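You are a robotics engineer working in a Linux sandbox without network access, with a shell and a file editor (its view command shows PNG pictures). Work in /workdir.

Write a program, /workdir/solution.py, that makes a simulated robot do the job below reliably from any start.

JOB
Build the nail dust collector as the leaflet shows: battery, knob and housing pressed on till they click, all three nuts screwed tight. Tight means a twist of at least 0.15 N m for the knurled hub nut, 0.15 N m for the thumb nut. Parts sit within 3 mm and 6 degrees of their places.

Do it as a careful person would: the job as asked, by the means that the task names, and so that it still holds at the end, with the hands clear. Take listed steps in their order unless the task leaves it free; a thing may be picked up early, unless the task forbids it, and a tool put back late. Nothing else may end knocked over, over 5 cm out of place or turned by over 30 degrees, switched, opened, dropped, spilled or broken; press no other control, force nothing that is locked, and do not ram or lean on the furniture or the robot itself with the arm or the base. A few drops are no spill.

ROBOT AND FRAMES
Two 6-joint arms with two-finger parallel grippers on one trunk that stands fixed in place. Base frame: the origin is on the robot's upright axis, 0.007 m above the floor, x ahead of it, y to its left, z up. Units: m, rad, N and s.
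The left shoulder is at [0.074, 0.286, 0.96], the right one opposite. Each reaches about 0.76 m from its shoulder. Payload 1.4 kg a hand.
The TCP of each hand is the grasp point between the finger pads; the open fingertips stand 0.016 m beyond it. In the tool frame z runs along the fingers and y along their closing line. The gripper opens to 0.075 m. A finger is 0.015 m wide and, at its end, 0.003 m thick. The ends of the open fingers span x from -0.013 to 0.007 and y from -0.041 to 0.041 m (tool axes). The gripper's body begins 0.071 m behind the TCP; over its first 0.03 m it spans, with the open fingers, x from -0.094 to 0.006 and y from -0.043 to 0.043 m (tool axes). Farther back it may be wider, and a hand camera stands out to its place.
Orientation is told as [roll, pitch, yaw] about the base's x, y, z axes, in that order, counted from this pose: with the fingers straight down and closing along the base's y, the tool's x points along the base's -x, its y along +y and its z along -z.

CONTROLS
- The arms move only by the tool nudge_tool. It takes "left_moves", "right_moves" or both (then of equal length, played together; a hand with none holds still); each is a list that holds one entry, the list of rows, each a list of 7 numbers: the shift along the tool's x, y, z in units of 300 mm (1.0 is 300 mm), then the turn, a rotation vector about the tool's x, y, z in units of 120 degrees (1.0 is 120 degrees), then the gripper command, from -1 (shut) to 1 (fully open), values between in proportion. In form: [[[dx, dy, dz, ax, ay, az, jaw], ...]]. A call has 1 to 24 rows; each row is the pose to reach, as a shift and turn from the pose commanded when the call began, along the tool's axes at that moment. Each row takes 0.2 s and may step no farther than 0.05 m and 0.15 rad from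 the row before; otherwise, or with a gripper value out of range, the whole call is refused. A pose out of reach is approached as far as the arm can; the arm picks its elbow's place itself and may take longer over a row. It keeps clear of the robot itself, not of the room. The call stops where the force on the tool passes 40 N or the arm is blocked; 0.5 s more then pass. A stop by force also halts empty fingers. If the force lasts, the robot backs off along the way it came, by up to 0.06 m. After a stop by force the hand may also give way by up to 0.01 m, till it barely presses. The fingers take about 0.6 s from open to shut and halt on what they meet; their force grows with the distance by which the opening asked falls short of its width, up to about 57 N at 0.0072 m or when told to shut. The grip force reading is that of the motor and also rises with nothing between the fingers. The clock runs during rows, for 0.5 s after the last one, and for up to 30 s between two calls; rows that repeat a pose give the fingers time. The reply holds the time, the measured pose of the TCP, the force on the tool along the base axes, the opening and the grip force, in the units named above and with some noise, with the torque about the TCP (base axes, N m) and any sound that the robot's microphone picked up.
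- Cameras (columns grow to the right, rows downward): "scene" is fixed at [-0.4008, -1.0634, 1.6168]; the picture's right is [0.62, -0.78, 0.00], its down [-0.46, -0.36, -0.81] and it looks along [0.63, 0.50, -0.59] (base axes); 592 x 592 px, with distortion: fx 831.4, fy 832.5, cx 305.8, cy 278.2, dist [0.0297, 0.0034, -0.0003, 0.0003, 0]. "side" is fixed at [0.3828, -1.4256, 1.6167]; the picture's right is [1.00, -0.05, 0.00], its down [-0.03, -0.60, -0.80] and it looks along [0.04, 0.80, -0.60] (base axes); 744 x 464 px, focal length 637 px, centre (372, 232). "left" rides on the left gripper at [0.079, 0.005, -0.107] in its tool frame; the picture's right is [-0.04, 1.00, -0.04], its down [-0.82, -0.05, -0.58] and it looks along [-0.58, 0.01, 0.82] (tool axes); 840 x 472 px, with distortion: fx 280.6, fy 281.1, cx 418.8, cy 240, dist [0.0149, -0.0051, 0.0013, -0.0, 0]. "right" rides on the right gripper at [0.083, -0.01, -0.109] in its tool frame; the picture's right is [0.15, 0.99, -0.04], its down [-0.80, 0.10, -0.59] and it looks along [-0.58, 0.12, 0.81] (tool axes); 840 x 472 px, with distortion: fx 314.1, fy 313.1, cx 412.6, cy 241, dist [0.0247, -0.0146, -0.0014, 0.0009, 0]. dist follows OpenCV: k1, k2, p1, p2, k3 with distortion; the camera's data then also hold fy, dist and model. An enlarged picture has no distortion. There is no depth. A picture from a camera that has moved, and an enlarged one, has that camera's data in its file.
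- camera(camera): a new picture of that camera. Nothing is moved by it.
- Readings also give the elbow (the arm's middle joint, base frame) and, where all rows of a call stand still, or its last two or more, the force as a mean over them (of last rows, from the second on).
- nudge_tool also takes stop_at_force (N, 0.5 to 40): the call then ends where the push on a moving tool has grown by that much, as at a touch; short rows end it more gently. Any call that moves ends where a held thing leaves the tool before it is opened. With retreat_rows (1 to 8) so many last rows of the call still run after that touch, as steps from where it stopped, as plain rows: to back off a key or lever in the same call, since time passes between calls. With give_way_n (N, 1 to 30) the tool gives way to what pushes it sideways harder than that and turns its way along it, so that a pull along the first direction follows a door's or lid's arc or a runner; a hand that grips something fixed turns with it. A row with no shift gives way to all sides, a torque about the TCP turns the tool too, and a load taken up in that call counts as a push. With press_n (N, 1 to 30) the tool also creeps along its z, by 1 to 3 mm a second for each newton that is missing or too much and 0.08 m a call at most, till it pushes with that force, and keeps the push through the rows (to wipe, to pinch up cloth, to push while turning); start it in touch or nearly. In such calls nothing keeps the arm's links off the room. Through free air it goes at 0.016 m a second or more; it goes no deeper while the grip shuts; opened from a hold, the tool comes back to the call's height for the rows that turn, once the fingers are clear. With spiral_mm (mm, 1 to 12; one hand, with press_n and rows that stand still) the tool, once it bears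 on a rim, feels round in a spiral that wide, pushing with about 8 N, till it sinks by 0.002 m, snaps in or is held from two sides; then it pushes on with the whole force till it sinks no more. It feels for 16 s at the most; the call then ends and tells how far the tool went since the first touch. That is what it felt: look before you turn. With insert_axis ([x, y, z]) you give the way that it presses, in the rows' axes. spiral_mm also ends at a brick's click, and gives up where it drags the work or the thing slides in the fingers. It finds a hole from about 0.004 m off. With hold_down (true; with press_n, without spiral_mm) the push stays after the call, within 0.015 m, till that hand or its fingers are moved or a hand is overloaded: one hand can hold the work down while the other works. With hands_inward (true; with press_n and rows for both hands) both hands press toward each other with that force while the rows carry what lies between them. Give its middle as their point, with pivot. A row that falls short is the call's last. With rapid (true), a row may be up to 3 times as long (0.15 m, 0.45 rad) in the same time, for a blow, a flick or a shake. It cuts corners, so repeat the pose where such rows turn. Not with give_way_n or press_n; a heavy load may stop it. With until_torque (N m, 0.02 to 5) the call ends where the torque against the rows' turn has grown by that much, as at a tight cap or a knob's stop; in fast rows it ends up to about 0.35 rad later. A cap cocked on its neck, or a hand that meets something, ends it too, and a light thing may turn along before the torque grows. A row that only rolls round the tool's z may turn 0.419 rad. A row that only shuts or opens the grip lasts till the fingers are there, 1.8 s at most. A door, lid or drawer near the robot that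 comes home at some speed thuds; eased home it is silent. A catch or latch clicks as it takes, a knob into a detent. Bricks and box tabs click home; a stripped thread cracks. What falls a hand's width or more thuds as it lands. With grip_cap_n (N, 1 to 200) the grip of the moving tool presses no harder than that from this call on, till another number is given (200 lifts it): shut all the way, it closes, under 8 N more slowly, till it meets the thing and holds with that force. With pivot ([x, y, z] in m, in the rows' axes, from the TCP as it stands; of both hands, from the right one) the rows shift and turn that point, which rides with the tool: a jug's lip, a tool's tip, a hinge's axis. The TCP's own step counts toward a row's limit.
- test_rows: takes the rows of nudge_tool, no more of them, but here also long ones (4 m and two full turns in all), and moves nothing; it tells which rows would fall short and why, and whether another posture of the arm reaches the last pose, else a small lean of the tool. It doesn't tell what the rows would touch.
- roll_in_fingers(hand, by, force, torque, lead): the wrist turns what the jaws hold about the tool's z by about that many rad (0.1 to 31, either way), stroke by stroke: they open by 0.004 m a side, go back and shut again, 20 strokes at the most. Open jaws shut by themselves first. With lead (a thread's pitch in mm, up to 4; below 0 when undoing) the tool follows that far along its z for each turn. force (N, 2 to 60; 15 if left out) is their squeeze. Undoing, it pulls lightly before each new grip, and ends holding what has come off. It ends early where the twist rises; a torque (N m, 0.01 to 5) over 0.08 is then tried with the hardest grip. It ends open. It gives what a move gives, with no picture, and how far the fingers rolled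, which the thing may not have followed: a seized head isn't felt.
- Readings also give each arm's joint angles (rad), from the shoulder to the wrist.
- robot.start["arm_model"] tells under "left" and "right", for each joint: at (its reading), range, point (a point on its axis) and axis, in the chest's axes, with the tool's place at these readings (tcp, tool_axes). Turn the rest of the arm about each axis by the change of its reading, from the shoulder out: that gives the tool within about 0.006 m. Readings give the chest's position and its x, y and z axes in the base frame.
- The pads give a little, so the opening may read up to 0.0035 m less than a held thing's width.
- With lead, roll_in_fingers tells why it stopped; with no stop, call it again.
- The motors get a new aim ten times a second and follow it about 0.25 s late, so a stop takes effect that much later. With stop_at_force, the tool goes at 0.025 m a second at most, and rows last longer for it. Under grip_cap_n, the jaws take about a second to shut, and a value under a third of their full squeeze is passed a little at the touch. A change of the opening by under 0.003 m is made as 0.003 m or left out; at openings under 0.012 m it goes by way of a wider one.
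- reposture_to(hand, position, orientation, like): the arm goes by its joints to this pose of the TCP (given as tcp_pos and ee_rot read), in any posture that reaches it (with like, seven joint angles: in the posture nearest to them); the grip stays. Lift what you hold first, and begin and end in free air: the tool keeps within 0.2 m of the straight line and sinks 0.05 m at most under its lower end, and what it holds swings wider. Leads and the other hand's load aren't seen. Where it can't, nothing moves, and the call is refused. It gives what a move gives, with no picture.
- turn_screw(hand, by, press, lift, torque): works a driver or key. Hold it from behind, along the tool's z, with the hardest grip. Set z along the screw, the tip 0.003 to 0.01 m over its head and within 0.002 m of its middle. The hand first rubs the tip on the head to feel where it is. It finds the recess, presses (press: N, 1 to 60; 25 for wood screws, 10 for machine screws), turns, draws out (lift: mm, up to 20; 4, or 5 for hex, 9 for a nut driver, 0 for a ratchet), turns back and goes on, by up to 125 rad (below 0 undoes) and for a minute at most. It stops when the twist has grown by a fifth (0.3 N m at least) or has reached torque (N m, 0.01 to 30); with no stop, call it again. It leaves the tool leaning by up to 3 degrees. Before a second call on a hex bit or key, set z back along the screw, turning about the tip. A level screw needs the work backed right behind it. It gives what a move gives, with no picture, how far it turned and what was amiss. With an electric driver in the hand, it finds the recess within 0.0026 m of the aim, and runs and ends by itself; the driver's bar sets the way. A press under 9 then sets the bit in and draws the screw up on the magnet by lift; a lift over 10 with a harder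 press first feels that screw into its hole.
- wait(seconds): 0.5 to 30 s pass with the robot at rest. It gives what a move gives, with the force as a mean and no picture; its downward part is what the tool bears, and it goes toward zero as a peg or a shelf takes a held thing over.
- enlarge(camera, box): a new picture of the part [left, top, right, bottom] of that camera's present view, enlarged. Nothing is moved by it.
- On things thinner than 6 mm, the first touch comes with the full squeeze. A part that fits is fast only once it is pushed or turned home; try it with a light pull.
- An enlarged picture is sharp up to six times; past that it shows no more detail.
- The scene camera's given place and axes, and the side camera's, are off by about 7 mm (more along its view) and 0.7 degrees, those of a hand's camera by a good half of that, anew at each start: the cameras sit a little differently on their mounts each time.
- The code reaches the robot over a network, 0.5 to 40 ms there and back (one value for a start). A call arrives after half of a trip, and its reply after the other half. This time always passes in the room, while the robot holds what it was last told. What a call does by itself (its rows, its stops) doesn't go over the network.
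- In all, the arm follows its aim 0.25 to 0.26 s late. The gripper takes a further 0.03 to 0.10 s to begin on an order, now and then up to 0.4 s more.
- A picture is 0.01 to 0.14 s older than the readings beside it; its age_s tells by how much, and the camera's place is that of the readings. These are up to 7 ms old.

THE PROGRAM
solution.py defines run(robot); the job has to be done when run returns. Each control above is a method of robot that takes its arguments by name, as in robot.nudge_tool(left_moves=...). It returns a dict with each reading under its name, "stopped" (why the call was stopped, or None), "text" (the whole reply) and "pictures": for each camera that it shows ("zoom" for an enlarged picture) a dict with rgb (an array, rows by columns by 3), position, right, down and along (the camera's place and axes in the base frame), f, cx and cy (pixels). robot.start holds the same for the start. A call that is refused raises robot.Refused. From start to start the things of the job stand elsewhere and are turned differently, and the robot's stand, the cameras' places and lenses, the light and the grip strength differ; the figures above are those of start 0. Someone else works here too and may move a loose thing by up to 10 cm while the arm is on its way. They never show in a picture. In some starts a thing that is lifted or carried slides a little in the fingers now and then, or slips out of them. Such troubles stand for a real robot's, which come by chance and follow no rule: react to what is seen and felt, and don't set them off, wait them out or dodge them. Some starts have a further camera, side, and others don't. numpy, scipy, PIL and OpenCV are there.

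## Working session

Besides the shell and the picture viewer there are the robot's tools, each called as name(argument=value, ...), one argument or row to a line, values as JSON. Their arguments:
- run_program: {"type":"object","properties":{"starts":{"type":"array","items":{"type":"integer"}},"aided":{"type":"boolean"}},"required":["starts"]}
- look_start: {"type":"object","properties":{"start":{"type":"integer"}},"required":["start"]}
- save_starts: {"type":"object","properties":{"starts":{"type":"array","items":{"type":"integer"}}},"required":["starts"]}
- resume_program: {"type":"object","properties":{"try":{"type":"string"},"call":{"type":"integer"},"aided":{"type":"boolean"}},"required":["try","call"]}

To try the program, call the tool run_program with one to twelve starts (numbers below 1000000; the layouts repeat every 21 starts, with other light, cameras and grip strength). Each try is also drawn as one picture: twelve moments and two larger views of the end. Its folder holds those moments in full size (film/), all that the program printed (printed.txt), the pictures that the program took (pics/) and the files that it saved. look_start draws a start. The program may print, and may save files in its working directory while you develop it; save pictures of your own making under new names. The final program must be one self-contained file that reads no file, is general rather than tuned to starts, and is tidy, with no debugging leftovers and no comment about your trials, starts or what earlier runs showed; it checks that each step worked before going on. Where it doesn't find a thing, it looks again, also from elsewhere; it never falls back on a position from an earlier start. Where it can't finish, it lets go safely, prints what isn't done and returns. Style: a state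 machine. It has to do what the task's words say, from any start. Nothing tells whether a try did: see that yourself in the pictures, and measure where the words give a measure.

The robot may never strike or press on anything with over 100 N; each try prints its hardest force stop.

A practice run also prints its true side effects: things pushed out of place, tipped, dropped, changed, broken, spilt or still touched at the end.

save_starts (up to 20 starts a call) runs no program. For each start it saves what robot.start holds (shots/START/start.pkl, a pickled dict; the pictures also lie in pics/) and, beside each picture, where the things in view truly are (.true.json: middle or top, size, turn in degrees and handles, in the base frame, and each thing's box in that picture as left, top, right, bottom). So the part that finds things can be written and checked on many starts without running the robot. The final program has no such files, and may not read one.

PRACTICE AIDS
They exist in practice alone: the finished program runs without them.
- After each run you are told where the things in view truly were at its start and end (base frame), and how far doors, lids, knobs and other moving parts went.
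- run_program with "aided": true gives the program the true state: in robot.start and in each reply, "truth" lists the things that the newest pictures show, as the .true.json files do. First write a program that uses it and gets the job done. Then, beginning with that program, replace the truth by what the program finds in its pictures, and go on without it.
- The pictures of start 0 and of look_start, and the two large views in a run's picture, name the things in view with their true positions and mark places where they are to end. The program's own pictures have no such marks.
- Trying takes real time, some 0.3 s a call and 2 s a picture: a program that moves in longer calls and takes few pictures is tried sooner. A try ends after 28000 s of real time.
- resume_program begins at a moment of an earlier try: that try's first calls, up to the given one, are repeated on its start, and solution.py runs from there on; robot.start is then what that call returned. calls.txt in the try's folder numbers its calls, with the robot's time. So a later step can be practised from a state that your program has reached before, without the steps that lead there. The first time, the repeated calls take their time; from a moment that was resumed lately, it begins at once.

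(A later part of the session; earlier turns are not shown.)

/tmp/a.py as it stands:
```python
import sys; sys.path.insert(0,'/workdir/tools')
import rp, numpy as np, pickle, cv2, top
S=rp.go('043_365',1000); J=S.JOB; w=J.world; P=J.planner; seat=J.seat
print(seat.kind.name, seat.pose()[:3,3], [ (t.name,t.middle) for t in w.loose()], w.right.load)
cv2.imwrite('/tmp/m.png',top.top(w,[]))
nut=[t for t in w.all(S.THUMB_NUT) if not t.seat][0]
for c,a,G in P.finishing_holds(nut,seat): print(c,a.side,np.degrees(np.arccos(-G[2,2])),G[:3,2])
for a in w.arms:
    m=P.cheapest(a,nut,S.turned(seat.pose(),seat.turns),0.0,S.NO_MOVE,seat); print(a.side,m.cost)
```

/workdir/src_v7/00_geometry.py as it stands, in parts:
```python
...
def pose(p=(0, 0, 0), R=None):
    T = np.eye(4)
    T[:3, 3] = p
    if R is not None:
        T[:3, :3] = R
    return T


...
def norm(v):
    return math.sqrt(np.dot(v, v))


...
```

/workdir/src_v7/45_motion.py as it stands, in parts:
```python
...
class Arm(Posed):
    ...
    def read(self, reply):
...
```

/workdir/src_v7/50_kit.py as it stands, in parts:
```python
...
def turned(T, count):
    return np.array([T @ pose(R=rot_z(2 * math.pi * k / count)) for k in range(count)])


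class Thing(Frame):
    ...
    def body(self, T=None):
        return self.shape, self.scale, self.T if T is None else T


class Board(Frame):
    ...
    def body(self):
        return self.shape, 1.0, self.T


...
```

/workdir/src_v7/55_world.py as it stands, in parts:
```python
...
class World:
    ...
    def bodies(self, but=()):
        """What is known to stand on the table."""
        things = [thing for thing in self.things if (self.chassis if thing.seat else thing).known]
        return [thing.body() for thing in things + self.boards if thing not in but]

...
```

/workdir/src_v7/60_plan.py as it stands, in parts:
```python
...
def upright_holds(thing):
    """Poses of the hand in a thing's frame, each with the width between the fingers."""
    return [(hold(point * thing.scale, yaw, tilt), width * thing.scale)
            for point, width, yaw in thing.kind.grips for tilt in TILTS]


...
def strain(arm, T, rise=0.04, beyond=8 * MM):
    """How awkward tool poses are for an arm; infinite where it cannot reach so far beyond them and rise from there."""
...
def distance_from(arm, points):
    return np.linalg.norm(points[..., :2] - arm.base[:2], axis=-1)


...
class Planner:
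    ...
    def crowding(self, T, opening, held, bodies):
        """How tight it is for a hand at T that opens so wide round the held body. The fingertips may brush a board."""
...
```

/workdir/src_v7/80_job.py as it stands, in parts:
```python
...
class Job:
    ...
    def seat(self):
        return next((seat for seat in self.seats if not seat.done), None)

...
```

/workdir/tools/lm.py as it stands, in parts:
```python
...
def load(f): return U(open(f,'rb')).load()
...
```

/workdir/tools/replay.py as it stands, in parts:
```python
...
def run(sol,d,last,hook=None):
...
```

```bash
cd /workdir && cat tools/replay.py; cat exp/inj.py; cat src/50_kit.py
```

```text
"""replay.py solution_file run_dir last_call: dumps every sight's inputs to /tmp/sights/run.pkl"""
import sys,os,pickle,cv2,importlib.util; sys.path.insert(0,'/workdir/tools'); import rlog
def run(sol,d,last,hook=None):
    spec=importlib.util.spec_from_file_location('sol',sol); S=importlib.util.module_from_spec(spec); spec.loader.exec_module(S)
    L=rlog.load(d)
    def full(r):
        r=dict(r); r['pictures']={k:dict(p,rgb=cv2.imread(p['file'])[...,::-1]) for k,p in r['pictures'].items()}
        for p in r['pictures'].values(): p.pop('read')
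        return r
    class R:
        start=full(L[0][2]); Refused=RuntimeError; i=0
        def __getattr__(s,name):
            def f(**kw):
                R.i+=1
                if R.i>min(last,len(L)-1) or L[R.i][0]!=name: print('stop at',R.i); raise S.Quit
                return full(L[R.i][2])
            return f
    os.makedirs('/tmp/rp/'+d,exist_ok=True); os.chdir('/tmp/rp/'+d)
    if hook: hook(S)
    S.run(R()); return S
if __name__=='__main__':
    out=[]
    def hook(S):
        @S.wrapm(S.World,'sight')
        def _(f,self,camera,view,thing,*a):
            e,_,c=self.expect(camera,thing); names={id(t.shape):t.name for t in self.things}; back=S.inv(camera.T)
            others=[(names[id(s)],sc,back@T) for s,sc,T in self.bodies([thing]) if id(s) in names]+[((round(a.width*1e3),a.camera is not camera),1.,back@a.T) for a in self.arms]
            ok=f(self,camera,view,thing,*a)
            if thing.fit: out.append(dict(p=S.REC.pics,name=thing.name,scale=thing.scale,e=e,c=c,others=others,held=thing.parent is camera.parent,ok=ok,score=thing.fit.score,truth=S.truth_of(thing),cam=camera.T))
            return ok
    run(os.path.abspath(sys.argv[1]),sys.argv[2],int(sys.argv[3]),hook); os.makedirs('/tmp/sights',exist_ok=True); pickle.dump(out,open(f'/tmp/sights/{sys.argv[2]}.pkl','wb'))

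COUNT = collections.Counter()
if START in (346, 350):
    @wrapm(Hands, 'press')
    def _(f, self, arm, seat):
        if seat.fixing == RAM and COUNT['ram'] < 2 and not arm.clicked:
            COUNT['ram'] += 1; arm.relax(); raise Setback('INJECTED no click')
        return f(self, arm, seat)
if START in (359, 362, 365):
    @wrapm(Hands, 'lower')
    def _(f, self, arm, seat):
        f(self, arm, seat)
        if seat.fixing == THREAD and not COUNT[seat]:
            COUNT[seat] += 1; raise Setback('INJECTED after thread')
if START in (348, 352, 354):
    @wrapm(Hands, 'lower')
    def _(f, self, arm, seat):
        if seat.kind is HOUSING and not COUNT[seat]:
            COUNT[seat] += 1; c = self.world.chassis; c.local = shifted(c.local, rot_z(START) @ (0.01, 0, 0)); say('SETBACK INJECTED shift')
        f(self, arm, seat)
if START in (349, 353, 355):
    @wrapm(Planner, 'spots')
    def _(f, self, thing, attitudes, obstacles):
        g, c = f(self, thing, attitudes, obstacles)
        if thing.parent in self.world.arms and thing.toppled and not COUNT[thing]:
            if np.allclose(attitudes[0], thing.T[:3, :3]): COUNT[thing] += 1; say('SETBACK INJECTED as held')
            else: c = c + math.inf
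        return g, c


# ---------------------------------------------------------------- the parts, how they are held and where they go

ROUND = 24
CLICK, RAM, THREAD = "pressed on till it clicks", "used crosswise to press the housing home", "screwed tight"


class Kind:
    """turns: how often it looks the same in a full turn. grips: (point in mm, width in mm, yaws in degrees).
    repeats: shifts along its x (mm) after which it looks much the same."""

    def __init__(self, name, shape, colour, turns, grips, count=1, flips=False, repeats=()):
        self.name, self.shape, self.colour, self.turns, self.count = name, shape, colour, turns, count
        self.grips = [(np.array(point) * MM, width * MM, yaw * DEG) for point, width, yaws in grips for yaw in yaws]
        self.flip = pose(2 * shape.middle, rot_x(math.pi)) if flips else None
        self.small = shape.extent < 0.04
        self.least_score = 0.5 if self.small else 0.4
        self.lookalikes = [pose((x * MM, 0, 0)) for x in repeats]
        if turns == 2 and not self.small:
            self.lookalikes.append(pose(R=rot_z(90 * DEG)))

    def attitudes(self, dropped):
        """The ways in which it may lie about. A large part that was dropped may lean on something."""
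        step = (30 if self.turns == ROUND else 10 if self.small or dropped else 6) * DEG
        if not self.grips:
            return [rot_z(yaw * DEG) for yaw in range(-120, -59, 3)]
        ways = [(np.eye(3), self.turns)]
        if self.turns == ROUND:
            ways += [(rot_y(90 * DEG), 1 if self.flip is None else 2), (rot_y(35 * DEG), 1)]
        elif self.small:
            ways += [(rot_y(90 * DEG) @ rot_z(k * math.pi / 8), 1) for k in range(8)]
        elif dropped:
            ways += [(rot_exp(rot_z(k * math.pi / 3 / ring)[0] * 14 * DEG * ring), self.turns)
                     for ring in (1, 2) for k in range(6 * ring)]
        return [rot_z(yaw) @ R for R, turns in ways for yaw in np.arange(0, 2 * math.pi / turns - 1e-6, step)]


CHASSIS = Kind("chassis", chassis_shape(), GREY, 1, [((68, y, 22), 54, (90, 270)) for y in (-40, 0, 40)])
KNOB = Kind("knob", knob_shape(), PINK, ROUND, [((0, 0, 9.5), 22, [0])])
BATTERY = Kind("battery", battery_shape(), GREEN, 2, [((0, 0, 29), 46, [0]), ((0, 0, 29), 34, [90])])
DAMPER = Kind("damper", ring_shape(6.97, 10.75, BLUE), BLUE, ROUND, [((0, 0, 8.5), 14, [0])], 4, True)
MOTOR = Kind("motor", motor_shape(), BLACK, 4, [((0, 0, 12.5), 34, range(0, 90, 15))])
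IMPELLER = Kind("impeller", impeller_shape(), GREEN, 6, [((0, 0, 17.5), 32, range(0, 60, 15))])
HUB_NUT = Kind("hub nut", ring_shape(10.9, 12.15, BRASS), BRASS, ROUND, [((0, 0, 9.5), 22, [0])], 1, True)
HOUSING = Kind("housing", housing_shape(), GREY, 2, [((58, y, 50), 8, (90, 270)) for y in (0, -25, 25)]
               + [((x, 58, 50), 8, (0, 180)) for x in (-30, 30)])
FILTER = Kind("filter", filter_shape(), BLACK, 2, [((35, 0, 18), 3, (90, 270)), ((35, 0, 18), 32, (0, 180))])
GRILLE = Kind("grille", grille_shape(), PINK, 2, [((0, 0, 12.5), 12, [90]), ((0, 0, 12.5), 60, [0])], repeats=span(14))
THUMB_NUT = Kind("thumb nut", ring_shape(11.45, 13.1, BLACK), BLACK, ROUND, [((0, 0, 9.5), 23, [0])], 2, True)
LEAFLET = Kind("leaflet", leaflet_shape(), PAPER, 1, [])
KIT = [IMPELLER, GRILLE, FILTER, MOTOR, CHASSIS, LEAFLET, HOUSING, BATTERY, KNOB, HUB_NUT, DAMPER, THUMB_NUT]


def turned(T, count):
    return np.array([T @ pose(R=rot_z(2 * math.pi * k / count)) for k in range(count)])


class Thing(Frame):
    def __init__(self, belief, kind):
        super().__init__(belief, None, np.eye(4), np.zeros(6))
        self.kind, self.name, self.shape = kind, kind.name, kind.shape
        self.known, self.dropped, self.seat, self.score, self.scaled = False, False, None, 1.0, kind is not LEAFLET

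    @property
    def scale(self):
        return self.belief.scale if self.scaled else 1.0

    @property
    def middle(self):
        return apply(self.T, self.shape.middle * self.scale)

    @property
    def toppled(self):
        return self.kind.small and lean(self.T) > 45 * DEG

    @property
    def upper_side(self):
        """Which side is up while it is toppled, as a turn about its own axis."""
        yaw = heading(self.T[2])
        return rot_z(yaw if self.kind.turns == ROUND else yaw - wrap(yaw, math.pi / 2))

    def corners(self, T=None):
        return apply(self.T if T is None else T, self.shape.corners * self.scale)

    def body(self, T=None):
        return self.shape, self.scale, self.T if T is None else T


class Board(Frame):
    THICKNESS = 8 * MM
    known = True

    def __init__(self, belief, side):
        super().__init__(belief, None, np.eye(4), np.zeros(6))
        self.half, self.shape = side / 2, Shape(15)
        self.shape.box(span(self.half / MM), span(self.half / MM), (0, self.THICKNESS / MM), SLATE)
        self.shape.done()

    def lay(self, table, landmark, local):
        """Puts it on the table, as well known as the landmark beside it."""
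        self.put(landmark, table.T @ local, spread((2, 2, 30), (10, 10, 1)))
        self.attach(table)
        self.pin(local, spread((1e4, 1e4, 0.1), (0.02, 0.02, 1e3)))

    def body(self):
        return self.shape, 1.0, self.T


class Seat:
    """Where a part goes on its host (mm), how far it slides in (mm), and how it is made fast.
    The landmarks show where it is. The first of them is the host, unless another is named."""

    def __init__(self, kind, landmarks, place, depth, fixing=None, turns=None, yaw=0.0, host=None):
        self.kind, self.landmarks, self.host, self.fixing = kind, landmarks, host or landmarks[0], fixing
        self.place, self.depth, self.turns, self.yaw = np.array(place) * MM, depth * MM, turns or kind.turns, yaw
        self.thing, self.done, self.retried = None, False, False

    def pose(self, above=0.0):
        return self.host.T @ pose(self.place * self.host.scale + UP * above, rot_z(self.yaw))

    @property
    def mouth(self):
        return self.depth * self.host.scale

    def nearest(self, T, above=0.0):
        """The pose over this seat that is the least turned from T."""
        own = self.pose(above)
        yaw = heading((inv(own) @ T)[:3, 0])
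        return own @ pose(R=rot_z(yaw if self.turns == ROUND else yaw - wrap(yaw, 2 * math.pi / self.turns)))

    def misfit(self, thing):
        """How far a thing is beside and above this seat, and how far it is turned from it."""
        d = inv(self.nearest(thing.T)) @ thing.T
        return norm(d[:2, 3]), d[2, 3], norm(rot_log(d[:3, :3]))

    @property
    def proud(self):
        """How high a thing may seem to rest here. A nut rests on its thread."""
        return self.mouth - 1.5 * MM if self.fixing == THREAD else 4 * MM

    def holds(self, thing):
        beside, above, turn = self.misfit(thing)
        return beside < 4 * MM and turn < 8 * DEG and above + 0.5 * turn * thing.shape.extent < self.proud

    def has_caught(self, thing):
        """Whether a nut has taken its thread. Lifting it now would lift what it is screwed on."""
        return self.fixing == THREAD and self.holds(thing) and self.misfit(thing)[1] < self.mouth - 2.7 * MM

    def take(self, thing, home):
        """Enters that a thing is in this seat, and whether it is all the way down."""
        thing.attach(self.host)
        thing.loosen(spread((0, 0, 3 * home), 0))
        thing.pin(inv(self.host.T) @ self.nearest(thing.T), spread((0.3, 0.3, 0.4 if home else 1e3), 0.4))
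        thing.seat, self.thing = self, thing

    def vacate(self):
        self.thing.seat = None
        self.thing, self.done = None, False


def leaflet_steps(chassis, motor, impeller, hub_nut, housing, grille):
    """The housing clicks only under a push on its middle, so the grille serves as a bar across its rim."""
    posts = [(FAN_X + x, y, PLATE_TOP) for x in span(POST) for y in span(POST)]
    return [Seat(KNOB, [chassis], (*KNOB_SHAFT, 34), 10, CLICK),
            Seat(BATTERY, [chassis], (*BAY, BAY_FLOOR), POD_TOP - BAY_FLOOR, CLICK),
            *[Seat(DAMPER, [chassis], post, 22) for post in posts],
            Seat(MOTOR, [chassis], (FAN_X, 0, 23), 11),
            Seat(IMPELLER, [motor, chassis], (0, 0, 18), 29, turns=ROUND),
            Seat(HUB_NUT, [motor, impeller, chassis], (0, 0, 36), 11, THREAD),
            Seat(HOUSING, [hub_nut, chassis], (FAN_X, 0, 13.3), 9, host=chassis),
            Seat(GRILLE, [housing, chassis], (0, 0, 72.8), 17, RAM, yaw=90 * DEG),
            Seat(FILTER, [housing, chassis], (0, 0, 62.7), 10),
            Seat(GRILLE, [housing, chassis], (0, 0, 72.8), 17),
            *[Seat(THUMB_NUT, [housing, grille, chassis], (0, y, 76.8), 11.9, THREAD) for y in span(STUD_Y)]]
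```

```bash
cd /workdir && cat tools/rlog.py; ./lg 043_365 452 470 | cut -c1-140; echo; grep -E '^\[(45[5-9]|46[0-9]) ' /tmp/rp/043_start365/my.txt | cut -c1-150
```

```text
import pickle,glob,cv2,numpy as np,os
def load(d):
    """list of (name,kw,reply); picture dicts get 'file' and the last readings as 'read'."""
    if not os.path.isdir(d): d='/workdir/runs/'+d
    L=[];f=open(d+'/log.pkl','rb')
    while 1:
        try:L.append(pickle.load(f))
        except Exception:break
    files=[x for x in sorted(glob.glob(d+'/pics/*.png'),key=lambda x:int(os.path.basename(x).split('_')[0]))]
    first=[x for x in files if os.path.basename(x).startswith('000_')]; files=[x for x in files if x not in first]
    n=sum(len(r['pictures']) for _,_,r in L[1:])
    files=files[max(0,len(files)-n):]
    k=0;last=L[0][2]
    for i,(n,kw,r) in enumerate(L):
        if 'time' in r: last=r
        for c,p in r['pictures'].items():
            if i==0: p['file']=d+f'/pics/000_{c}.png'; p['cam']=c
            else: p['file']=files[k] if k<len(files) else None;k+=1; p['cam']=kw.get('camera',c)
            p['read']=last; p['i']=i
    return L
def pic(L,i): return list(L[i][2]['pictures'].values())[0]
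def byname(d):
    D={}
    for l in open('/workdir/runs/'+d+('/my.txt' if os.path.exists('/workdir/runs/'+d+'/my.txt') else '/printed.txt')):
        w=l.split('[')[0].split()
        if w and w[0].isdigit(): D.setdefault(' '.join(w[1:]) if '[' in l else w[1],[]).append(int(w[0]))
    return D
452 p190  mv r 4 F [-0.5 0.3 0.8] w 19.8 50.1 z 0.8382 
453 p191  sight r motor ok 0.79 sh 0.25 su 0 [0.3 0.1 -0. -0.3 0.8 -0.3] err [-5.1 2.5 -2.1] tilt 0/0 
453 p191  sight r impeller ok 0.69 sh 0.53 su 0 [0. -0. 0.1 0.5 -0.5 0.7] err [-5.5 2.5 -1.7] tilt 0/0 
453 p191  sight r chassis ok 0.78 sh 0.32 su 1 [0. 0. -0. -0.1 0.6 -0.] err [-5. 3.5 -1.8] tilt 0/0 
453 p191  sight r hub nut NO 0.59 sh 0.71 su 2 [0. 0. 0. 0. 0. 0.] err [-5. 2.6 -2.2] tilt 0/2 
453 p191  held hub nut ok 0.51/0.64 err [-5. 2.6 -2.2] tilt 0/2 
453 p191  fit [-0.1 0.1 13.1 1.7 -1. -0.] lag [0.7 0.1 -0.2] F [-0.5 0.3 0.8] 
454 p191  mv r 4 F [-1.6 1.4 0.5] w 19.8 50.5 z 0.8356 
455 p192  sight r motor ok 0.80 sh 0.25 su 0 [0.2 0.4 -0. -0.7 0.8 -0.7] err [-5. 2.6 -2.1] tilt 0/0 
455 p192  sight r impeller ok 0.68 sh 0.53 su 0 [0. 0. 0. 0.8 -0.5 0.3] err [-5.4 2.6 -1.7] tilt 0/0 
455 p192  sight r chassis ok 0.78 sh 0.32 su 1 [0.1 0. -0.1 0.1 0.6 0.] err [-5. 3.7 -1.8] tilt 0/0 
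455 p192  sight r hub nut NO 0.60 sh 0.71 su 3 [0. 0. 0. 0. 0. 0.] err [-4.6 3.4 -1.8] tilt 0/2 
455 p192  held hub nut ok 0.51/0.64 err [-4.6 3.4 -1.8] tilt 0/2 
455 p192  fit [0.2 -0.2 10.4 1.1 -0.9 -0.] lag [0.4 -0.1 -0.6] F [-1.6 1.4 0.5] 
456 p192  mv r 4 F [0.4 -0.5 0.6] w 19.8 50.2 z 0.8323 
457 p193  sight r motor ok 0.80 sh 0.25 su 1 [-0.4 -0.5 -0. 0.3 -0.7 1.6] err [-5.8 3.5 -2.1] tilt 0/0 
457 p193  sight r impeller ok 0.67 sh 0.55 su 0 [-0.1 -0. -0.1 0.5 -0.1 1.4] err [-6.1 2.5 -1.7] tilt 0/0 
457 p193  sight r chassis ok 0.77 sh 0.31 su 4 [0.4 0.1 -0.1 -1.2 2.1 1.8] err [-4.5 3.5 -1.8] tilt 0/0 
457 p193  held hub nut ok 0.58/0.64 err [-5.2 2.4 -1.9] tilt 0/2 
457 p193  fit [-0. -0. 7.4 1. -1.4 -0.] lag [-0. 0.1 -0.7] F [0.4 -0.5 0.6] 
458 p193  mv r 4 F [-2.0 -0.1 2.5] w 19.8 50.0 z 0.8308 
459 p194  sight r motor ok 0.80 sh 0.24 su 1 [0.4 0.3 0.1 -0.4 1.3 -3.3] err [-5.4 2.5 -2.2] tilt 0/0 
459 p194  sight r impeller ok 0.67 sh 0.55 su 1 [-0.1 0. 0.1 0.5 -0.1 -0.1] err [-5.6 2.5 -1.8] tilt 0/0 
459 p194  sight r chassis ok 0.76 sh 0.31 su 3 [0.5 0.1 -0.1 -0.9 2.5 2.9] err [-4.1 3.6 -1.9] tilt 0/0 
459 p194  sight r hub nut ok 0.66 sh 0.71 su 2 [0.1 0. 0.4 -2. 38.7 0.2] err [-4.4 3.4 -2.9] tilt 3/0 
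459 p194  held hub nut ok 0.53/0.66 err [-4.4 3.4 -2.9] tilt 3/0 
459 p194  fit [0. -0.1 5.5 -3.9 40.5 0.2] lag [-0.2 -0.4 -2.1] F [-2. -0.1 2.5] 
460 p194  mv r 4 F [3.4 0.9 10.1] w 19.8 49.6 z 0.8303 
461 p195  sight r motor ok 0.80 sh 0.25 su 1 [1.4 -0.3 0.5 1. 4.7 -4.1] err [-4.9 2.5 -2.2] tilt 0/0 
461 p195  sight r impeller ok 0.68 sh 0.56 su 0 [-0.1 0.1 0.2 1.4 -0.6 0.7] err [-5.2 2.5 -1.9] tilt 0/0 
461 p195  sight r chassis ok 0.78 sh 0.31 su 3 [0.6 0.1 -0.3 -2. 2.7 3.2] err [-3.9 3.6 -1.9] tilt 0/0 
461 p195  held hub nut ok 0.64/0.66 err [-4.2 2.4 -3.] tilt 1/0 
461 p195  fit [0.2 -0. 5.5 -1.3 11.6 0.] lag [-0.3 -0.3 -4.5] F [3.4 0.9 10.1] 
461 p195  SETBACK insert INJECTED after thread 
461 p195  STATE recover hub nut 
462 p195  mv r 0 F [2.9 0.6 9.8] w 19.8 49.9 z 0.8303 
463 p195  mv r 2 F [-0.4 0.4 0.7] w 19.8 50.1 z 0.8311 
463 p195  STATE release hub nut 
464 p195  mv r 3 F [0.2 -0.3 0.8] w 29.9 0.0 z 0.831 
465 p195  mv r 3 F [0.3 -0.7 -0.9] w 29.9 0.1 z 0.8483 
466 p195  mv r 1 F [0.3 0.1 -0.6] w 29.9 0.2 z 0.8482 
467 p196  sight r motor ok 0.79 sh 0.27 su 2 [1. 0.1 -0.4 0.3 2.8 -3.6] err [-4.7 2.5 -2.3] tilt 1/0 
467 p196  sight r impeller ok 0.66 sh 0.58 su 0 [0.1 0. -0.2 0.6 0.4 0.7] err [-5. 2.5 -1.9] tilt 0/0 
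467 p196  sight r chassis ok 0.77 sh 0.32 su 4 [0.6 0.1 -0.4 -0.9 2. 3.3] err [-3.7 3.6 -2.] tilt 0/0 
467 p196  sight r hub nut ok 0.66 sh 1.00 su 1 [-0.3 0.1 1.5 -4.7 32.3 0.2] err [-3.7 2.5 -3.5] tilt 2/0 
467 p196  fit [0.3 0.1 5. 1.9 32.4 0.] lag [-0.1 0.2 2.6] F [0.3 0.1 -0.6] 
467 p196  STATE check hub nut 
467 p196  STATE choose hub nut scale 1.009 cpu 59 real 833 
467 p196  STATE screw hub nut 
468 p196  mv r 18 F [1.5 0.4 0.0] w 33.8 0.0 z 0.8555 
469 p196  mv r 1 F [0.0 0.2 1.1] w 33.8 0.1 z 0.8555 
470 p197  sight r motor ok 0.63 sh 0.33 su 2 [0.2 1.7 -0.1 -3.6 1.1 -3.] err [-4.5 2.2 -2.3] tilt 1/0 
470 p197  sight r impeller ok 0.61 sh 0.61 su 2 [0.1 -0.3 0.1 -1.5 -1.3 -1.6] err [-4.4 2.2 -2.1] tilt 0/0 
470 p197  sight r chassis ok 0.76 sh 0.28 su 2 [-0.1 0.2 -0.1 -2.1 0.4 0.4] err [-3.2 3.5 -2.] tilt 0/0 
470 p197  sight r hub nut ok 0.73 sh 1.00 su 1 [-0. 0.3 -0.6 1.4 -0.9 0.1] err [-3.8 2.2 -2.6] tilt 1/0 
470 p197  fit [-0.1 -0.1 6. 0.9 11.6 0.] lag [1. 0.7 -0.1] F [0. 0.2 1.1] 

[455 p192 480s]     sight r motor ok 0.80 sh 0.25 su 0 [ 0.2  0.4 -0.  -0.7  0.8 -0.7] err [-5.   2.6 -2.1] tilt 0/0
[455 p192 480s]     sight r impeller ok 0.68 sh 0.53 su 0 [ 0.   0.   0.   0.8 -0.5  0.3] err [-5.4  2.6 -1.7] tilt 0/0
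[455 p192 480s]     sight r chassis ok 0.78 sh 0.32 su 1 [ 0.1  0.  -0.1  0.1  0.6  0. ] err [-5.   3.7 -1.8] tilt 0/0
[455 p192 480s]     sight r hub nut NO 0.60 sh 0.71 su 3 [0. 0. 0. 0. 0. 0.] err [-4.6  3.4 -1.8] tilt 0/2
[455 p192 480s]     held hub nut ok 0.51/0.64 err [-4.6  3.4 -1.8] tilt 0/2
[455 p192 480s]    fit [ 0.2 -0.2 10.4  1.1 -0.9 -0. ] lag [ 0.4 -0.1 -0.6] F [-1.6  1.4  0.5]
[456 p192 482s]      mv r 4 F [0.4, -0.5, 0.6] M [-0.01, 0.03, -0.01] w 19.8 50.2 z 0.8323
[457 p193 482s]     sight r motor ok 0.80 sh 0.25 su 1 [-0.4 -0.5 -0.   0.3 -0.7  1.6] err [-5.8  3.5 -2.1] tilt 0/0
[457 p193 482s]     sight r impeller ok 0.67 sh 0.55 su 0 [-0.1 -0.  -0.1  0.5 -0.1  1.4] err [-6.1  2.5 -1.7] tilt 0/0
[457 p193 482s]     sight r chassis ok 0.77 sh 0.31 su 4 [ 0.4  0.1 -0.1 -1.2  2.1  1.8] err [-4.5  3.5 -1.8] tilt 0/0
[457 p193 482s]     held hub nut ok 0.58/0.64 err [-5.2  2.4 -1.9] tilt 0/2
[457 p193 482s]    fit [-0.  -0.   7.4  1.  -1.4 -0. ] lag [-0.   0.1 -0.7] F [ 0.4 -0.5  0.6]
[458 p193 483s]      mv r 4 F [-2.0, -0.1, 2.5] M [-0.14, -0.13, 0.0] w 19.8 50.0 z 0.8308
[459 p194 483s]     sight r motor ok 0.80 sh 0.24 su 1 [ 0.4  0.3  0.1 -0.4  1.3 -3.3] err [-5.4  2.5 -2.2] tilt 0/0
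[459 p194 483s]     sight r impeller ok 0.67 sh 0.55 su 1 [-0.1  0.   0.1  0.5 -0.1 -0.1] err [-5.6  2.5 -1.8] tilt 0/0
[459 p194 483s]     sight r chassis ok 0.76 sh 0.31 su 3 [ 0.5  0.1 -0.1 -0.9  2.5  2.9] err [-4.1  3.6 -1.9] tilt 0/0
[459 p194 483s]     sight r hub nut ok 0.66 sh 0.71 su 2 [ 0.1  0.   0.4 -2.  38.7  0.2] err [-4.4  3.4 -2.9] tilt 3/0
[459 p194 483s]     held hub nut ok 0.53/0.66 err [-4.4  3.4 -2.9] tilt 3/0
[459 p194 483s]    fit [ 0.  -0.1  5.5 -3.9 40.5  0.2] lag [-0.2 -0.4 -2.1] F [-2.  -0.1  2.5]
[460 p194 485s]      mv r 4 F [3.4, 0.9, 10.1] M [-0.01, 0.06, -0.01] w 19.8 49.6 z 0.8303
[461 p195 485s]     sight r motor ok 0.80 sh 0.25 su 1 [ 1.4 -0.3  0.5  1.   4.7 -4.1] err [-4.9  2.5 -2.2] tilt 0/0
[461 p195 485s]     sight r impeller ok 0.68 sh 0.56 su 0 [-0.1  0.1  0.2  1.4 -0.6  0.7] err [-5.2  2.5 -1.9] tilt 0/0
[461 p195 485s]     sight r chassis ok 0.78 sh 0.31 su 3 [ 0.6  0.1 -0.3 -2.   2.7  3.2] err [-3.9  3.6 -1.9] tilt 0/0
[461 p195 485s]     held hub nut ok 0.64/0.66 err [-4.2  2.4 -3. ] tilt 1/0
[461 p195 485s]    fit [ 0.2 -0.   5.5 -1.3 11.6  0. ] lag [-0.3 -0.3 -4.5] F [ 3.4  0.9 10.1]
[461 p195 485s] STATE release hub nut
[462 p195 485s] END 8 15
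```

```bash
cd /workdir && export OMP_NUM_THREADS=1 && python - <<'E'
s=open('tools/replay.py').read()
s=s.replace("def run(sol,d,last,hook=None):\n","def run(sol,d,last,hook=None):\n    os.makedirs('/tmp/rp/'+d,exist_ok=True); os.chdir('/tmp/rp/'+d)\n")
open('tools/replay.py','w').write(s)
E
cat >> /tmp/a.py <<'E'
goals=S.turned(seat.pose(),seat.turns); bodies=w.bodies([nut])
for a in w.arms:
  print(a.side, S.distance_from(a,seat.pose()[:3,3]))
  for G,wd in S.upright_holds(nut):
    st=S.strain(a,goals@G,seat.mouth+.02)
    cr=[P.crowding(g@G,wd+S.RELEASE_GAP,nut.body(g),bodies) for g in goals]
    print(round(np.degrees(np.arccos(-G[2,2]))),np.min(st),np.min(cr),np.min(5*st+cr))
E
time python /tmp/a.py
```

```text
INSERT: INJECTED after thread
INSERT: INJECTED after thread
stop at 1001
quit
thumb nut [ 0.5 -0.3  0.8] [('thumb nut', array([ 0.2, -0.6,  0.8]))] <sol.Thing object at 0x7f6ae72bfee0>
0.5460430894878732 right 14.0 [ 0.2  0.  -1. ]
1.5292996570881248 right 7.000000000000024 [ 0.1  0.  -1. ]
1.670183392378795 right 21.0 [ 0.4  0.  -0.9]
2.470524396429161 right 0.0 [ 0.  0. -1.]
3.515661259708338 right 6.9999999999999725 [-0.1  0.  -1. ]
3.616398410409074 right 27.999999999999996 [ 0.5  0.  -0.9]
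5.382812935252888 right 14.0 [-0.2  0.  -1. ]
6.390519737521081 right 35.00000000000002 [ 0.6  0.  -0.8]
left inf
right 12.336200030819311
left 0.7463347513806218
0 inf 0.19346635843815563 inf
7 inf 0.23062967625444986 inf
7 inf 0.18972968141859753 inf
14 inf 0.17525809482312046 inf
14 inf 0.10852240036504934 inf
21 inf 0.1595590331339893 inf
21 inf 0.06514908927495805 inf
28 inf 0.1807183502811733 inf
28 inf 0.10511498629854721 inf
35 inf 0.24453700928411307 inf
35 inf 0.16657545710482993 inf
41 inf 0.15360581174686497 inf
41 inf 0.32211317828307484 inf
44 inf 0.058877788717753655 inf
46 inf 0.05762461200887656 inf
46 inf 1.5216827180110524 inf
48 inf 0.051985797175418035 inf
50 inf 0.07395430635674574 inf
50 inf 3.1185182446850246 inf
right 0.47144995804870354
0 0.45541160759820115 0.19346635843815563 2.470524396429161
7 0.2557671749056854 0.23062967625444986 1.5292996570881248
7 0.6623794524435603 0.18972968141859753 3.515661259708338
14 0.07188932341403083 0.17525809482312046 0.5460430894878732
14 1.0532712842325944 0.10852240036504934 5.382812935252888
21 0.29991867685476553 0.1595590331339893 1.670183392378795
21 1.6135057688883816 0.06514908927495805 8.304162568342702
28 0.684749045567495 0.1807183502811733 3.616398410409074
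28 2.293382438732801 0.10511498629854721 11.890645986167115
35 1.2263811909546272 0.24453700928411307 6.390519737521081
35 3.1306098339733945 0.16657545710482993 16.204802879238763
41 1.8154397075759618 0.15360581174686497 9.256282076679959
41 3.9731050901740277 0.32211317828307484 21.20792999025998
44 2.1531701794549107 0.058877788717753655 11.027085190265103
46 2.394324400345454 0.05762461200887656 12.3264430656678
46 4.762951056261208 1.5216827180110524 27.198049590480657
48 2.6482791520786493 0.051985797175418035 13.760731395063852
50 2.9150345023401214 0.07395430635674574 15.515211701977385
50 5.452071200927634 3.1185182446850246 inf
real	1m55.893s
user	1m52.367s
sys	0m2.602s
```

View /tmp/m.png

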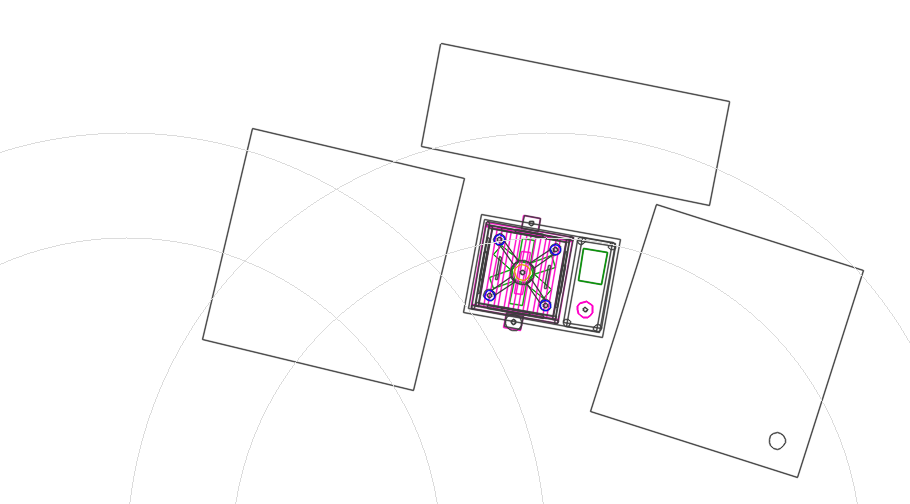

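View /workdir/start0/pics/000_side.png

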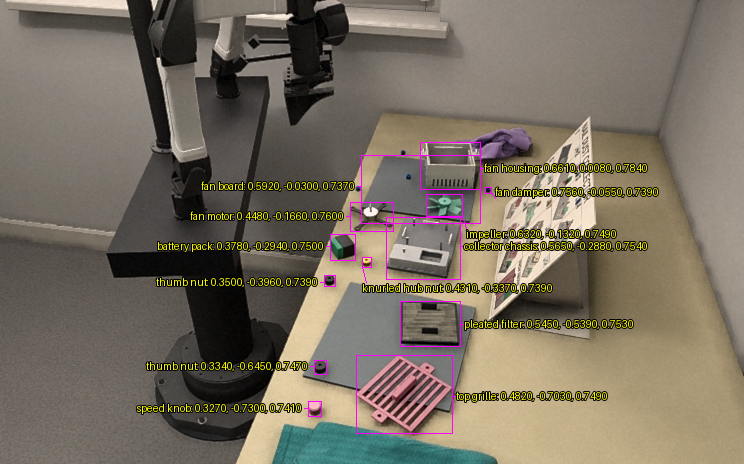

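View /workdir/start0/pics/000_scene.png

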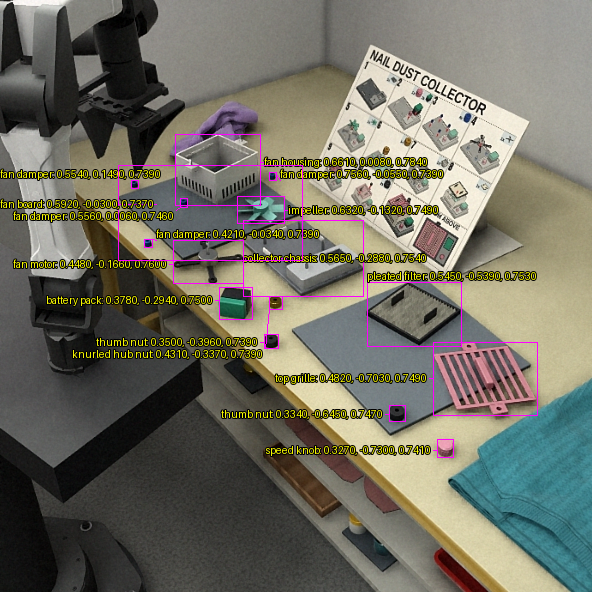

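```bash
cd /workdir && python - <<'E'
import json,numpy as np
def ray(n,uv):
    c=json.load(open(f'start0/pics/000_{n}.json'))
    d=np.array(c['along'])+np.array(c['right'])*(uv[0]-c['cx'])/c['f']+np.array(c['down'])*(uv[1]-c['cy'])/c['f']
    return np.array(c['position']),d/np.linalg.norm(d)
def tri(*r):
    A=sum(np.eye(3)-np.outer(d,d) for p,d in r); b=sum((np.eye(3)-np.outer(d,d))@p for p,d in r); return np.linalg.solve(A,b)
print(tri(ray('side',(222,254)),ray('scene',(203,368))), tri(ray('side',(108,254)),ray('scene',(55,476))),tri(ray('side',(225,277)),ray('scene',(204,424))))
p,d=ray('side',(269,76)); print(p+d*(0.96-p[2])/d[2])
E
./lg 043_368 225 300 | grep -v held | cut -c1-140
```

```text
[ 0.14948077 -0.45955536  0.87394033] [-0.07539233 -0.43452211  0.85635496] [ 0.14021475 -0.45587216  0.7951265 ]
[0.19480495 0.14648212 0.96      ]
225 p101  sight l damper ok 0.89 sh 0.92 su 1 [-0.1 -0.2 0.4 -0.3 9.5 1.7] err [11. -0.6 -1.1] tilt 0/0 
225 p101  STATE grasp damper 
226 p101  mv l 5 F [0.8 -0.1 1.4] w 30.1 0.0 z 0.7625 
227 p102  sight l damper ok 0.87 sh 0.92 su 3 [0.3 0.3 0. 11.4 11. 40.1] err [11.8 -1. -1.1] tilt 1/0 
228 p102  mv l 3 F [-1.1 0.5 0.0] w 30.1 0.0 z 0.7591 
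229 p102  mv l 10 F [-0.2 -0.2 -0.6] w 11.0 4.8 z 0.7592 
230 p102  mv l 10 F [-0.4 -0.7 -0.2] w 11.0 4.8 z 0.7592 
231 p102  mv l 3 F [0.1 -0.3 0.1] w 19.1 0.1 z 0.7592 
232 p102  mv l 10 F [-0.9 1.2 -0.4] w 11.9 2.9 z 0.7593 
233 p102  mv l 10 F [-0.9 -0.1 0.6] w 11.9 2.7 z 0.7593 
234 p102  mv l 3 F [0.4 -0.3 -1.3] w 11.9 2.0 z 0.7889 
235 p103  sight l damper ok 0.64 sh 0.64 su 3 [0.4 0.2 0.1 -11.2 11.4 4.4] err [11.9 0. -0.9] tilt 1/0 
235 p103  STATE carry damper damper left cost 2.7 seat r 0.31 tilt 20 w 12 
236 p103  mv l 12 F [0.0 0.7 0.3] w 11.9 2.7 z 0.8072 
236 p103  STATE insert damper 
237 p104  sight l chassis ok 0.74 sh 0.32 su 5 [-3.8 1. 0.6 6.1 -10.2 -4.] err [6.1 0. -1.] tilt 0/0 
237 p104  fit [-2.9 0.4 41.2 8.8 6.8 -0.] lag [-0.7 1. -1.2] F [0. 0.7 0.3] 
238 p104  mv l 4 F [-0.2 -1.2 0.8] w 11.9 2.2 z 0.7896 
239 p105  sight l chassis ok 0.68 sh 0.26 su 1 [-1. -0.4 0.1 1.6 -3.8 -0.8] err [5.9 0.1 -1.1] tilt 0/0 
239 p105  fit [-0.9 0.7 23.8 2.6 -0.4 -0.] lag [0.4 0.5 -0.1] F [-0.2 -1.2 0.8] 
240 p105  mv l 3 F [-3.1 1.8 1.3] w 11.9 2.7 z 0.7901 
241 p106  sight l chassis ok 0.67 sh 0.27 su 0 [-0.3 -0.4 0.1 1.3 -1.5 0.2] err [5.9 0.1 -1.1] tilt 0/0 
241 p106  fit [0.2 -0.2 24.4 2.4 -1.8 -0.] lag [-0.1 1.1 0.1] F [-3.1 1.8 1.3] 
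242 p106  mv l 4 F [0.8 -1.4 0.2] w 11.9 2.2 z 0.7868 
243 p107  sight l chassis ok 0.66 sh 0.26 su 0 [-0.4 0.1 0. 0.6 -1. -0.6] err [5.9 0.1 -1.1] tilt 0/0 
243 p107  fit [-0.2 0.7 20.8 4.8 0.7 -0.] lag [-0. 0.4 0.6] F [0.8 -1.4 0.2] 
244 p107  mv l 4 F [0.5 -0.3 -0.3] w 11.9 2.5 z 0.7847 
245 p108  sight l chassis ok 0.67 sh 0.26 su 0 [-0. -0.3 -0. 0.6 -0.2 -0.3] err [5.8 0.1 -1.1] tilt 0/0 
245 p108  fit [0.3 0.3 18.9 3.5 -0.8 -0.] lag [-0.2 0.4 -0.4] F [0.5 -0.3 -0.3] 
246 p108  mv l 4 F [1.1 -1.7 0.0] w 12.4 5.8 z 0.7809 
247 p109  sight l chassis ok 0.66 sh 0.26 su 0 [-0.3 0.1 -0. 0.5 -0.9 -0.6] err [5.8 0.1 -1.1] tilt 0/0 
247 p109  fit [0.2 0.3 15.2 -2.6 -1.4 0.] lag [-0.4 -0.2 0.4] F [1.1 -1.7 0.] 
248 p109  mv l 3 F [0.3 0.2 0.7] w 12.6 6.0 z 0.78 
249 p110  sight l chassis ok 0.67 sh 0.26 su 0 [-0.1 -0.4 -0. 0.6 -0.4 0.1] err [5.8 0. -1.2] tilt 0/0 
249 p110  fit [0.4 0.1 14.5 -2.5 -1.8 0.] lag [-0.6 0.1 -0.6] F [0.3 0.2 0.7] 
249 p110  STATE release damper 
250 p110  mv l 3 F [0.6 0.0 0.3] w 22.6 0.2 z 0.78 
251 p110  mv l 3 F [-0.2 0.1 -0.3] w 22.6 0.0 z 0.7979 
252 p110  mv l 1 F [0.1 -0.5 -1.1] w 22.6 0.0 z 0.7978 
253 p111  sight l chassis ok 0.73 sh 0.32 su 1 [-1. -0.6 -0.2 0.9 -2. -0.5] err [5.9 -0.1 -1.2] tilt 0/0 
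253 p111  sight l damper ok 0.79 sh 0.88 su 5 [-2.3 0. -5.2 43.3 -34.3 -16.7] err [7.2 -0.8 -0.9] tilt 3/3 
253 p111  fit [0.2 -0.1 5.6 -57.5 2.5 -0.7] lag [-0.2 0.3 2.3] F [0.1 -0.5 -1.1] 
253 p111  STATE check damper 
253 p111  SETBACK check the damper does not sit in its place 
253 p111  STATE recover damper 
254 p111  mv r 0 F [1.0 0.4 0.5] w 75.0 0.1 z 1.0415 
255 p111  mv l 2 F [4.7 -2.7 -1.2] w 22.6 0.1 z 0.7971 
256 p111  mv l 3 F [0.2 -1.3 0.0] w 31.6 0.0 z 0.7966 
257 p111  mv l 9 F [3.2 -2.1 -0.4] w 31.6 0.0 z 0.8661 
257 p111  STATE choose damper scale 0.989 cpu 34 real 454 
257 p111  STATE approach damper damper right cost 2.0 seat r 0.52 tilt 19 w 14 
258 p111  mv l 15 F [1.1 -1.0 0.6] w 74.5 0.1 z 1.0405 
259 p111  mv r 18 F [-2.7 -1.9 1.2] w 29.4 0.1 z 0.8421 
260 p111  mv r 1 F [-0.9 -1.5 -1.0] w 29.4 0.1 z 0.8421 
261 p112  exam right damper ok 0.86 sh 0.92 [505.2 -22.8 758.1] err [6.8 -0.3 -0.6] tilt 1/3 
262 p112  mv r 3 F [-0.1 0.0 0.4] w 29.4 0.2 z 0.8009 
263 p113  sight r damper NO 0.37 sh 0.85 su 3 [0. 0. 0. 0. 0. 0.] err [6.8 -0.3 -0.6] tilt 1/3 
264 p114  exam right damper ok 0.78 sh 0.88 [504.8 -22.3 758.4] err [7.1 -0.2 -1.1] tilt 1/3 
265 p114  mv r 5 F [-0.5 0.3 0.9] w 29.4 0.1 z 0.8006 
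266 p115  sight r damper ok 0.81 sh 0.80 su 2 [-0.2 -0.2 0.6 76.5 5.1 187.1] err [7.6 -0. -1.6] tilt 1/3 
266 p115  STATE grasp damper 
267 p115  mv r 5 F [-1.4 -1.5 0.9] w 29.4 0.1 z 0.7745 
268 p116  sight r damper ok 0.78 sh 0.82 su 5 [-0.7 0.2 0.6 -82.8 0.1 -213.9] err [8.3 0.5 -2.] tilt 1/3 
269 p116  mv r 3 F [-2.0 -1.4 -0.1] w 29.4 0.1 z 0.7708 
270 p116  mv r 10 F [1.4 0.6 0.0] w 13.1 10.2 z 0.77 
271 p116  mv r 10 F [0.4 0.3 0.4] w 13.1 9.6 z 0.77 
272 p116  mv r 3 F [0.6 0.5 0.8] w 19.1 0.0 z 0.77 
273 p116  mv r 10 F [0.6 -0.1 0.7] w 13.0 15.1 z 0.77 
274 p116  mv r 10 F [0.1 -0.2 -0.2] w 13.0 14.7 z 0.77 
275 p116  mv r 3 F [0.2 -0.4 -0.2] w 19.9 0.1 z 0.77 
276 p116  mv r 10 F [0.1 0.8 0.6] w 13.0 14.9 z 0.77 
277 p116  mv r 10 F [0.6 0.3 0.9] w 13.0 15.5 z 0.77 
278 p116  mv r 3 F [0.5 -0.2 0.3] w 20.9 0.2 z 0.77 
279 p116  mv r 10 F [0.2 -0.1 -0.3] w 13.0 12.7 z 0.7698 
280 p116  mv r 10 F [0.2 0.1 0.2] w 13.0 11.6 z 0.7698 
281 p116  mv r 3 F [-0.3 -0.3 0.2] w 21.8 0.4 z 0.7698 
282 p116  mv r 10 F [-1.0 -0.7 0.6] w 11.9 57.4 z 0.7709 
283 p116  mv r 10 F [-0.8 -0.7 1.2] w 11.9 56.9 z 0.7708 
284 p116  mv r 3 F [0.8 -0.3 -9.6] w 12.1 57.3 z 0.7919 
285 p117  sight r damper ok 0.52 sh 0.68 su 3 [-0.1 0.1 0.2 -4.7 -34.2 1.9] err [8.8 1.6 0.7] tilt 1/1 
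285 p117  STATE carry damper damper right cost 1.8 seat r 0.52 tilt 20 w 12 
286 p117  mv r 3 F [-0.2 0.0 -8.9] w 12.1 57.2 z 0.8073 
286 p117  STATE insert damper 
287 p118  sight r chassis NO 0.05 sh 0.20 su 0 [0. 0. 0. 0. 0. 0.] err [6.9 -3.1 -21.3] tilt 0/10 
287 p118  sight r damper NO 0.48 sh 0.70 su 1 [0. 0. 0. 0. 0. 0.] err [9. -0.2 -0.1] tilt 1/5 
288 p119  sight r chassis NO 0.26 sh 0.44 su 11 [0. 0. 0. 0. 0. 0.] err [6.9 -3.1 -21.3] tilt 0/10 
288 p119  sight r damper NO 0.47 sh 0.68 su 0 [0. 0. 0. 0. 0. 0.] err [9. -0.2 -0.1] tilt 1/5 
288 p119  SETBACK insert the chassis is not where it was expected 
288 p119  STATE recover damper 
289 p119  mv r 0 F [-1.0 -0.2 -8.8] w 12.1 57.0 z 0.8073 
290 p119  mv r 3 F [0.2 0.2 -5.9] w 12.1 57.3 z 0.8046 
291 p119  mv r 5 F [0.4 0.8 -11.8] w 12.2 56.8 z 0.8328 
291 p119  STATE search damper 
296 p124  exam scene chassis NO 0.35 sh 0.80 [471.3 -45.8 729.3] 
297 p125  exam right chassis NO 0.23 sh 0.44 [746.4 545.2 775.6] 
298 p126  exam scene chassis NO 0.40 sh 0.78 [463.5 -103.3 801.3] 
299 p126  mv l 8 F [-0.8 0.9 -0.5] w 74.5 0.1 z 1.0608 
```

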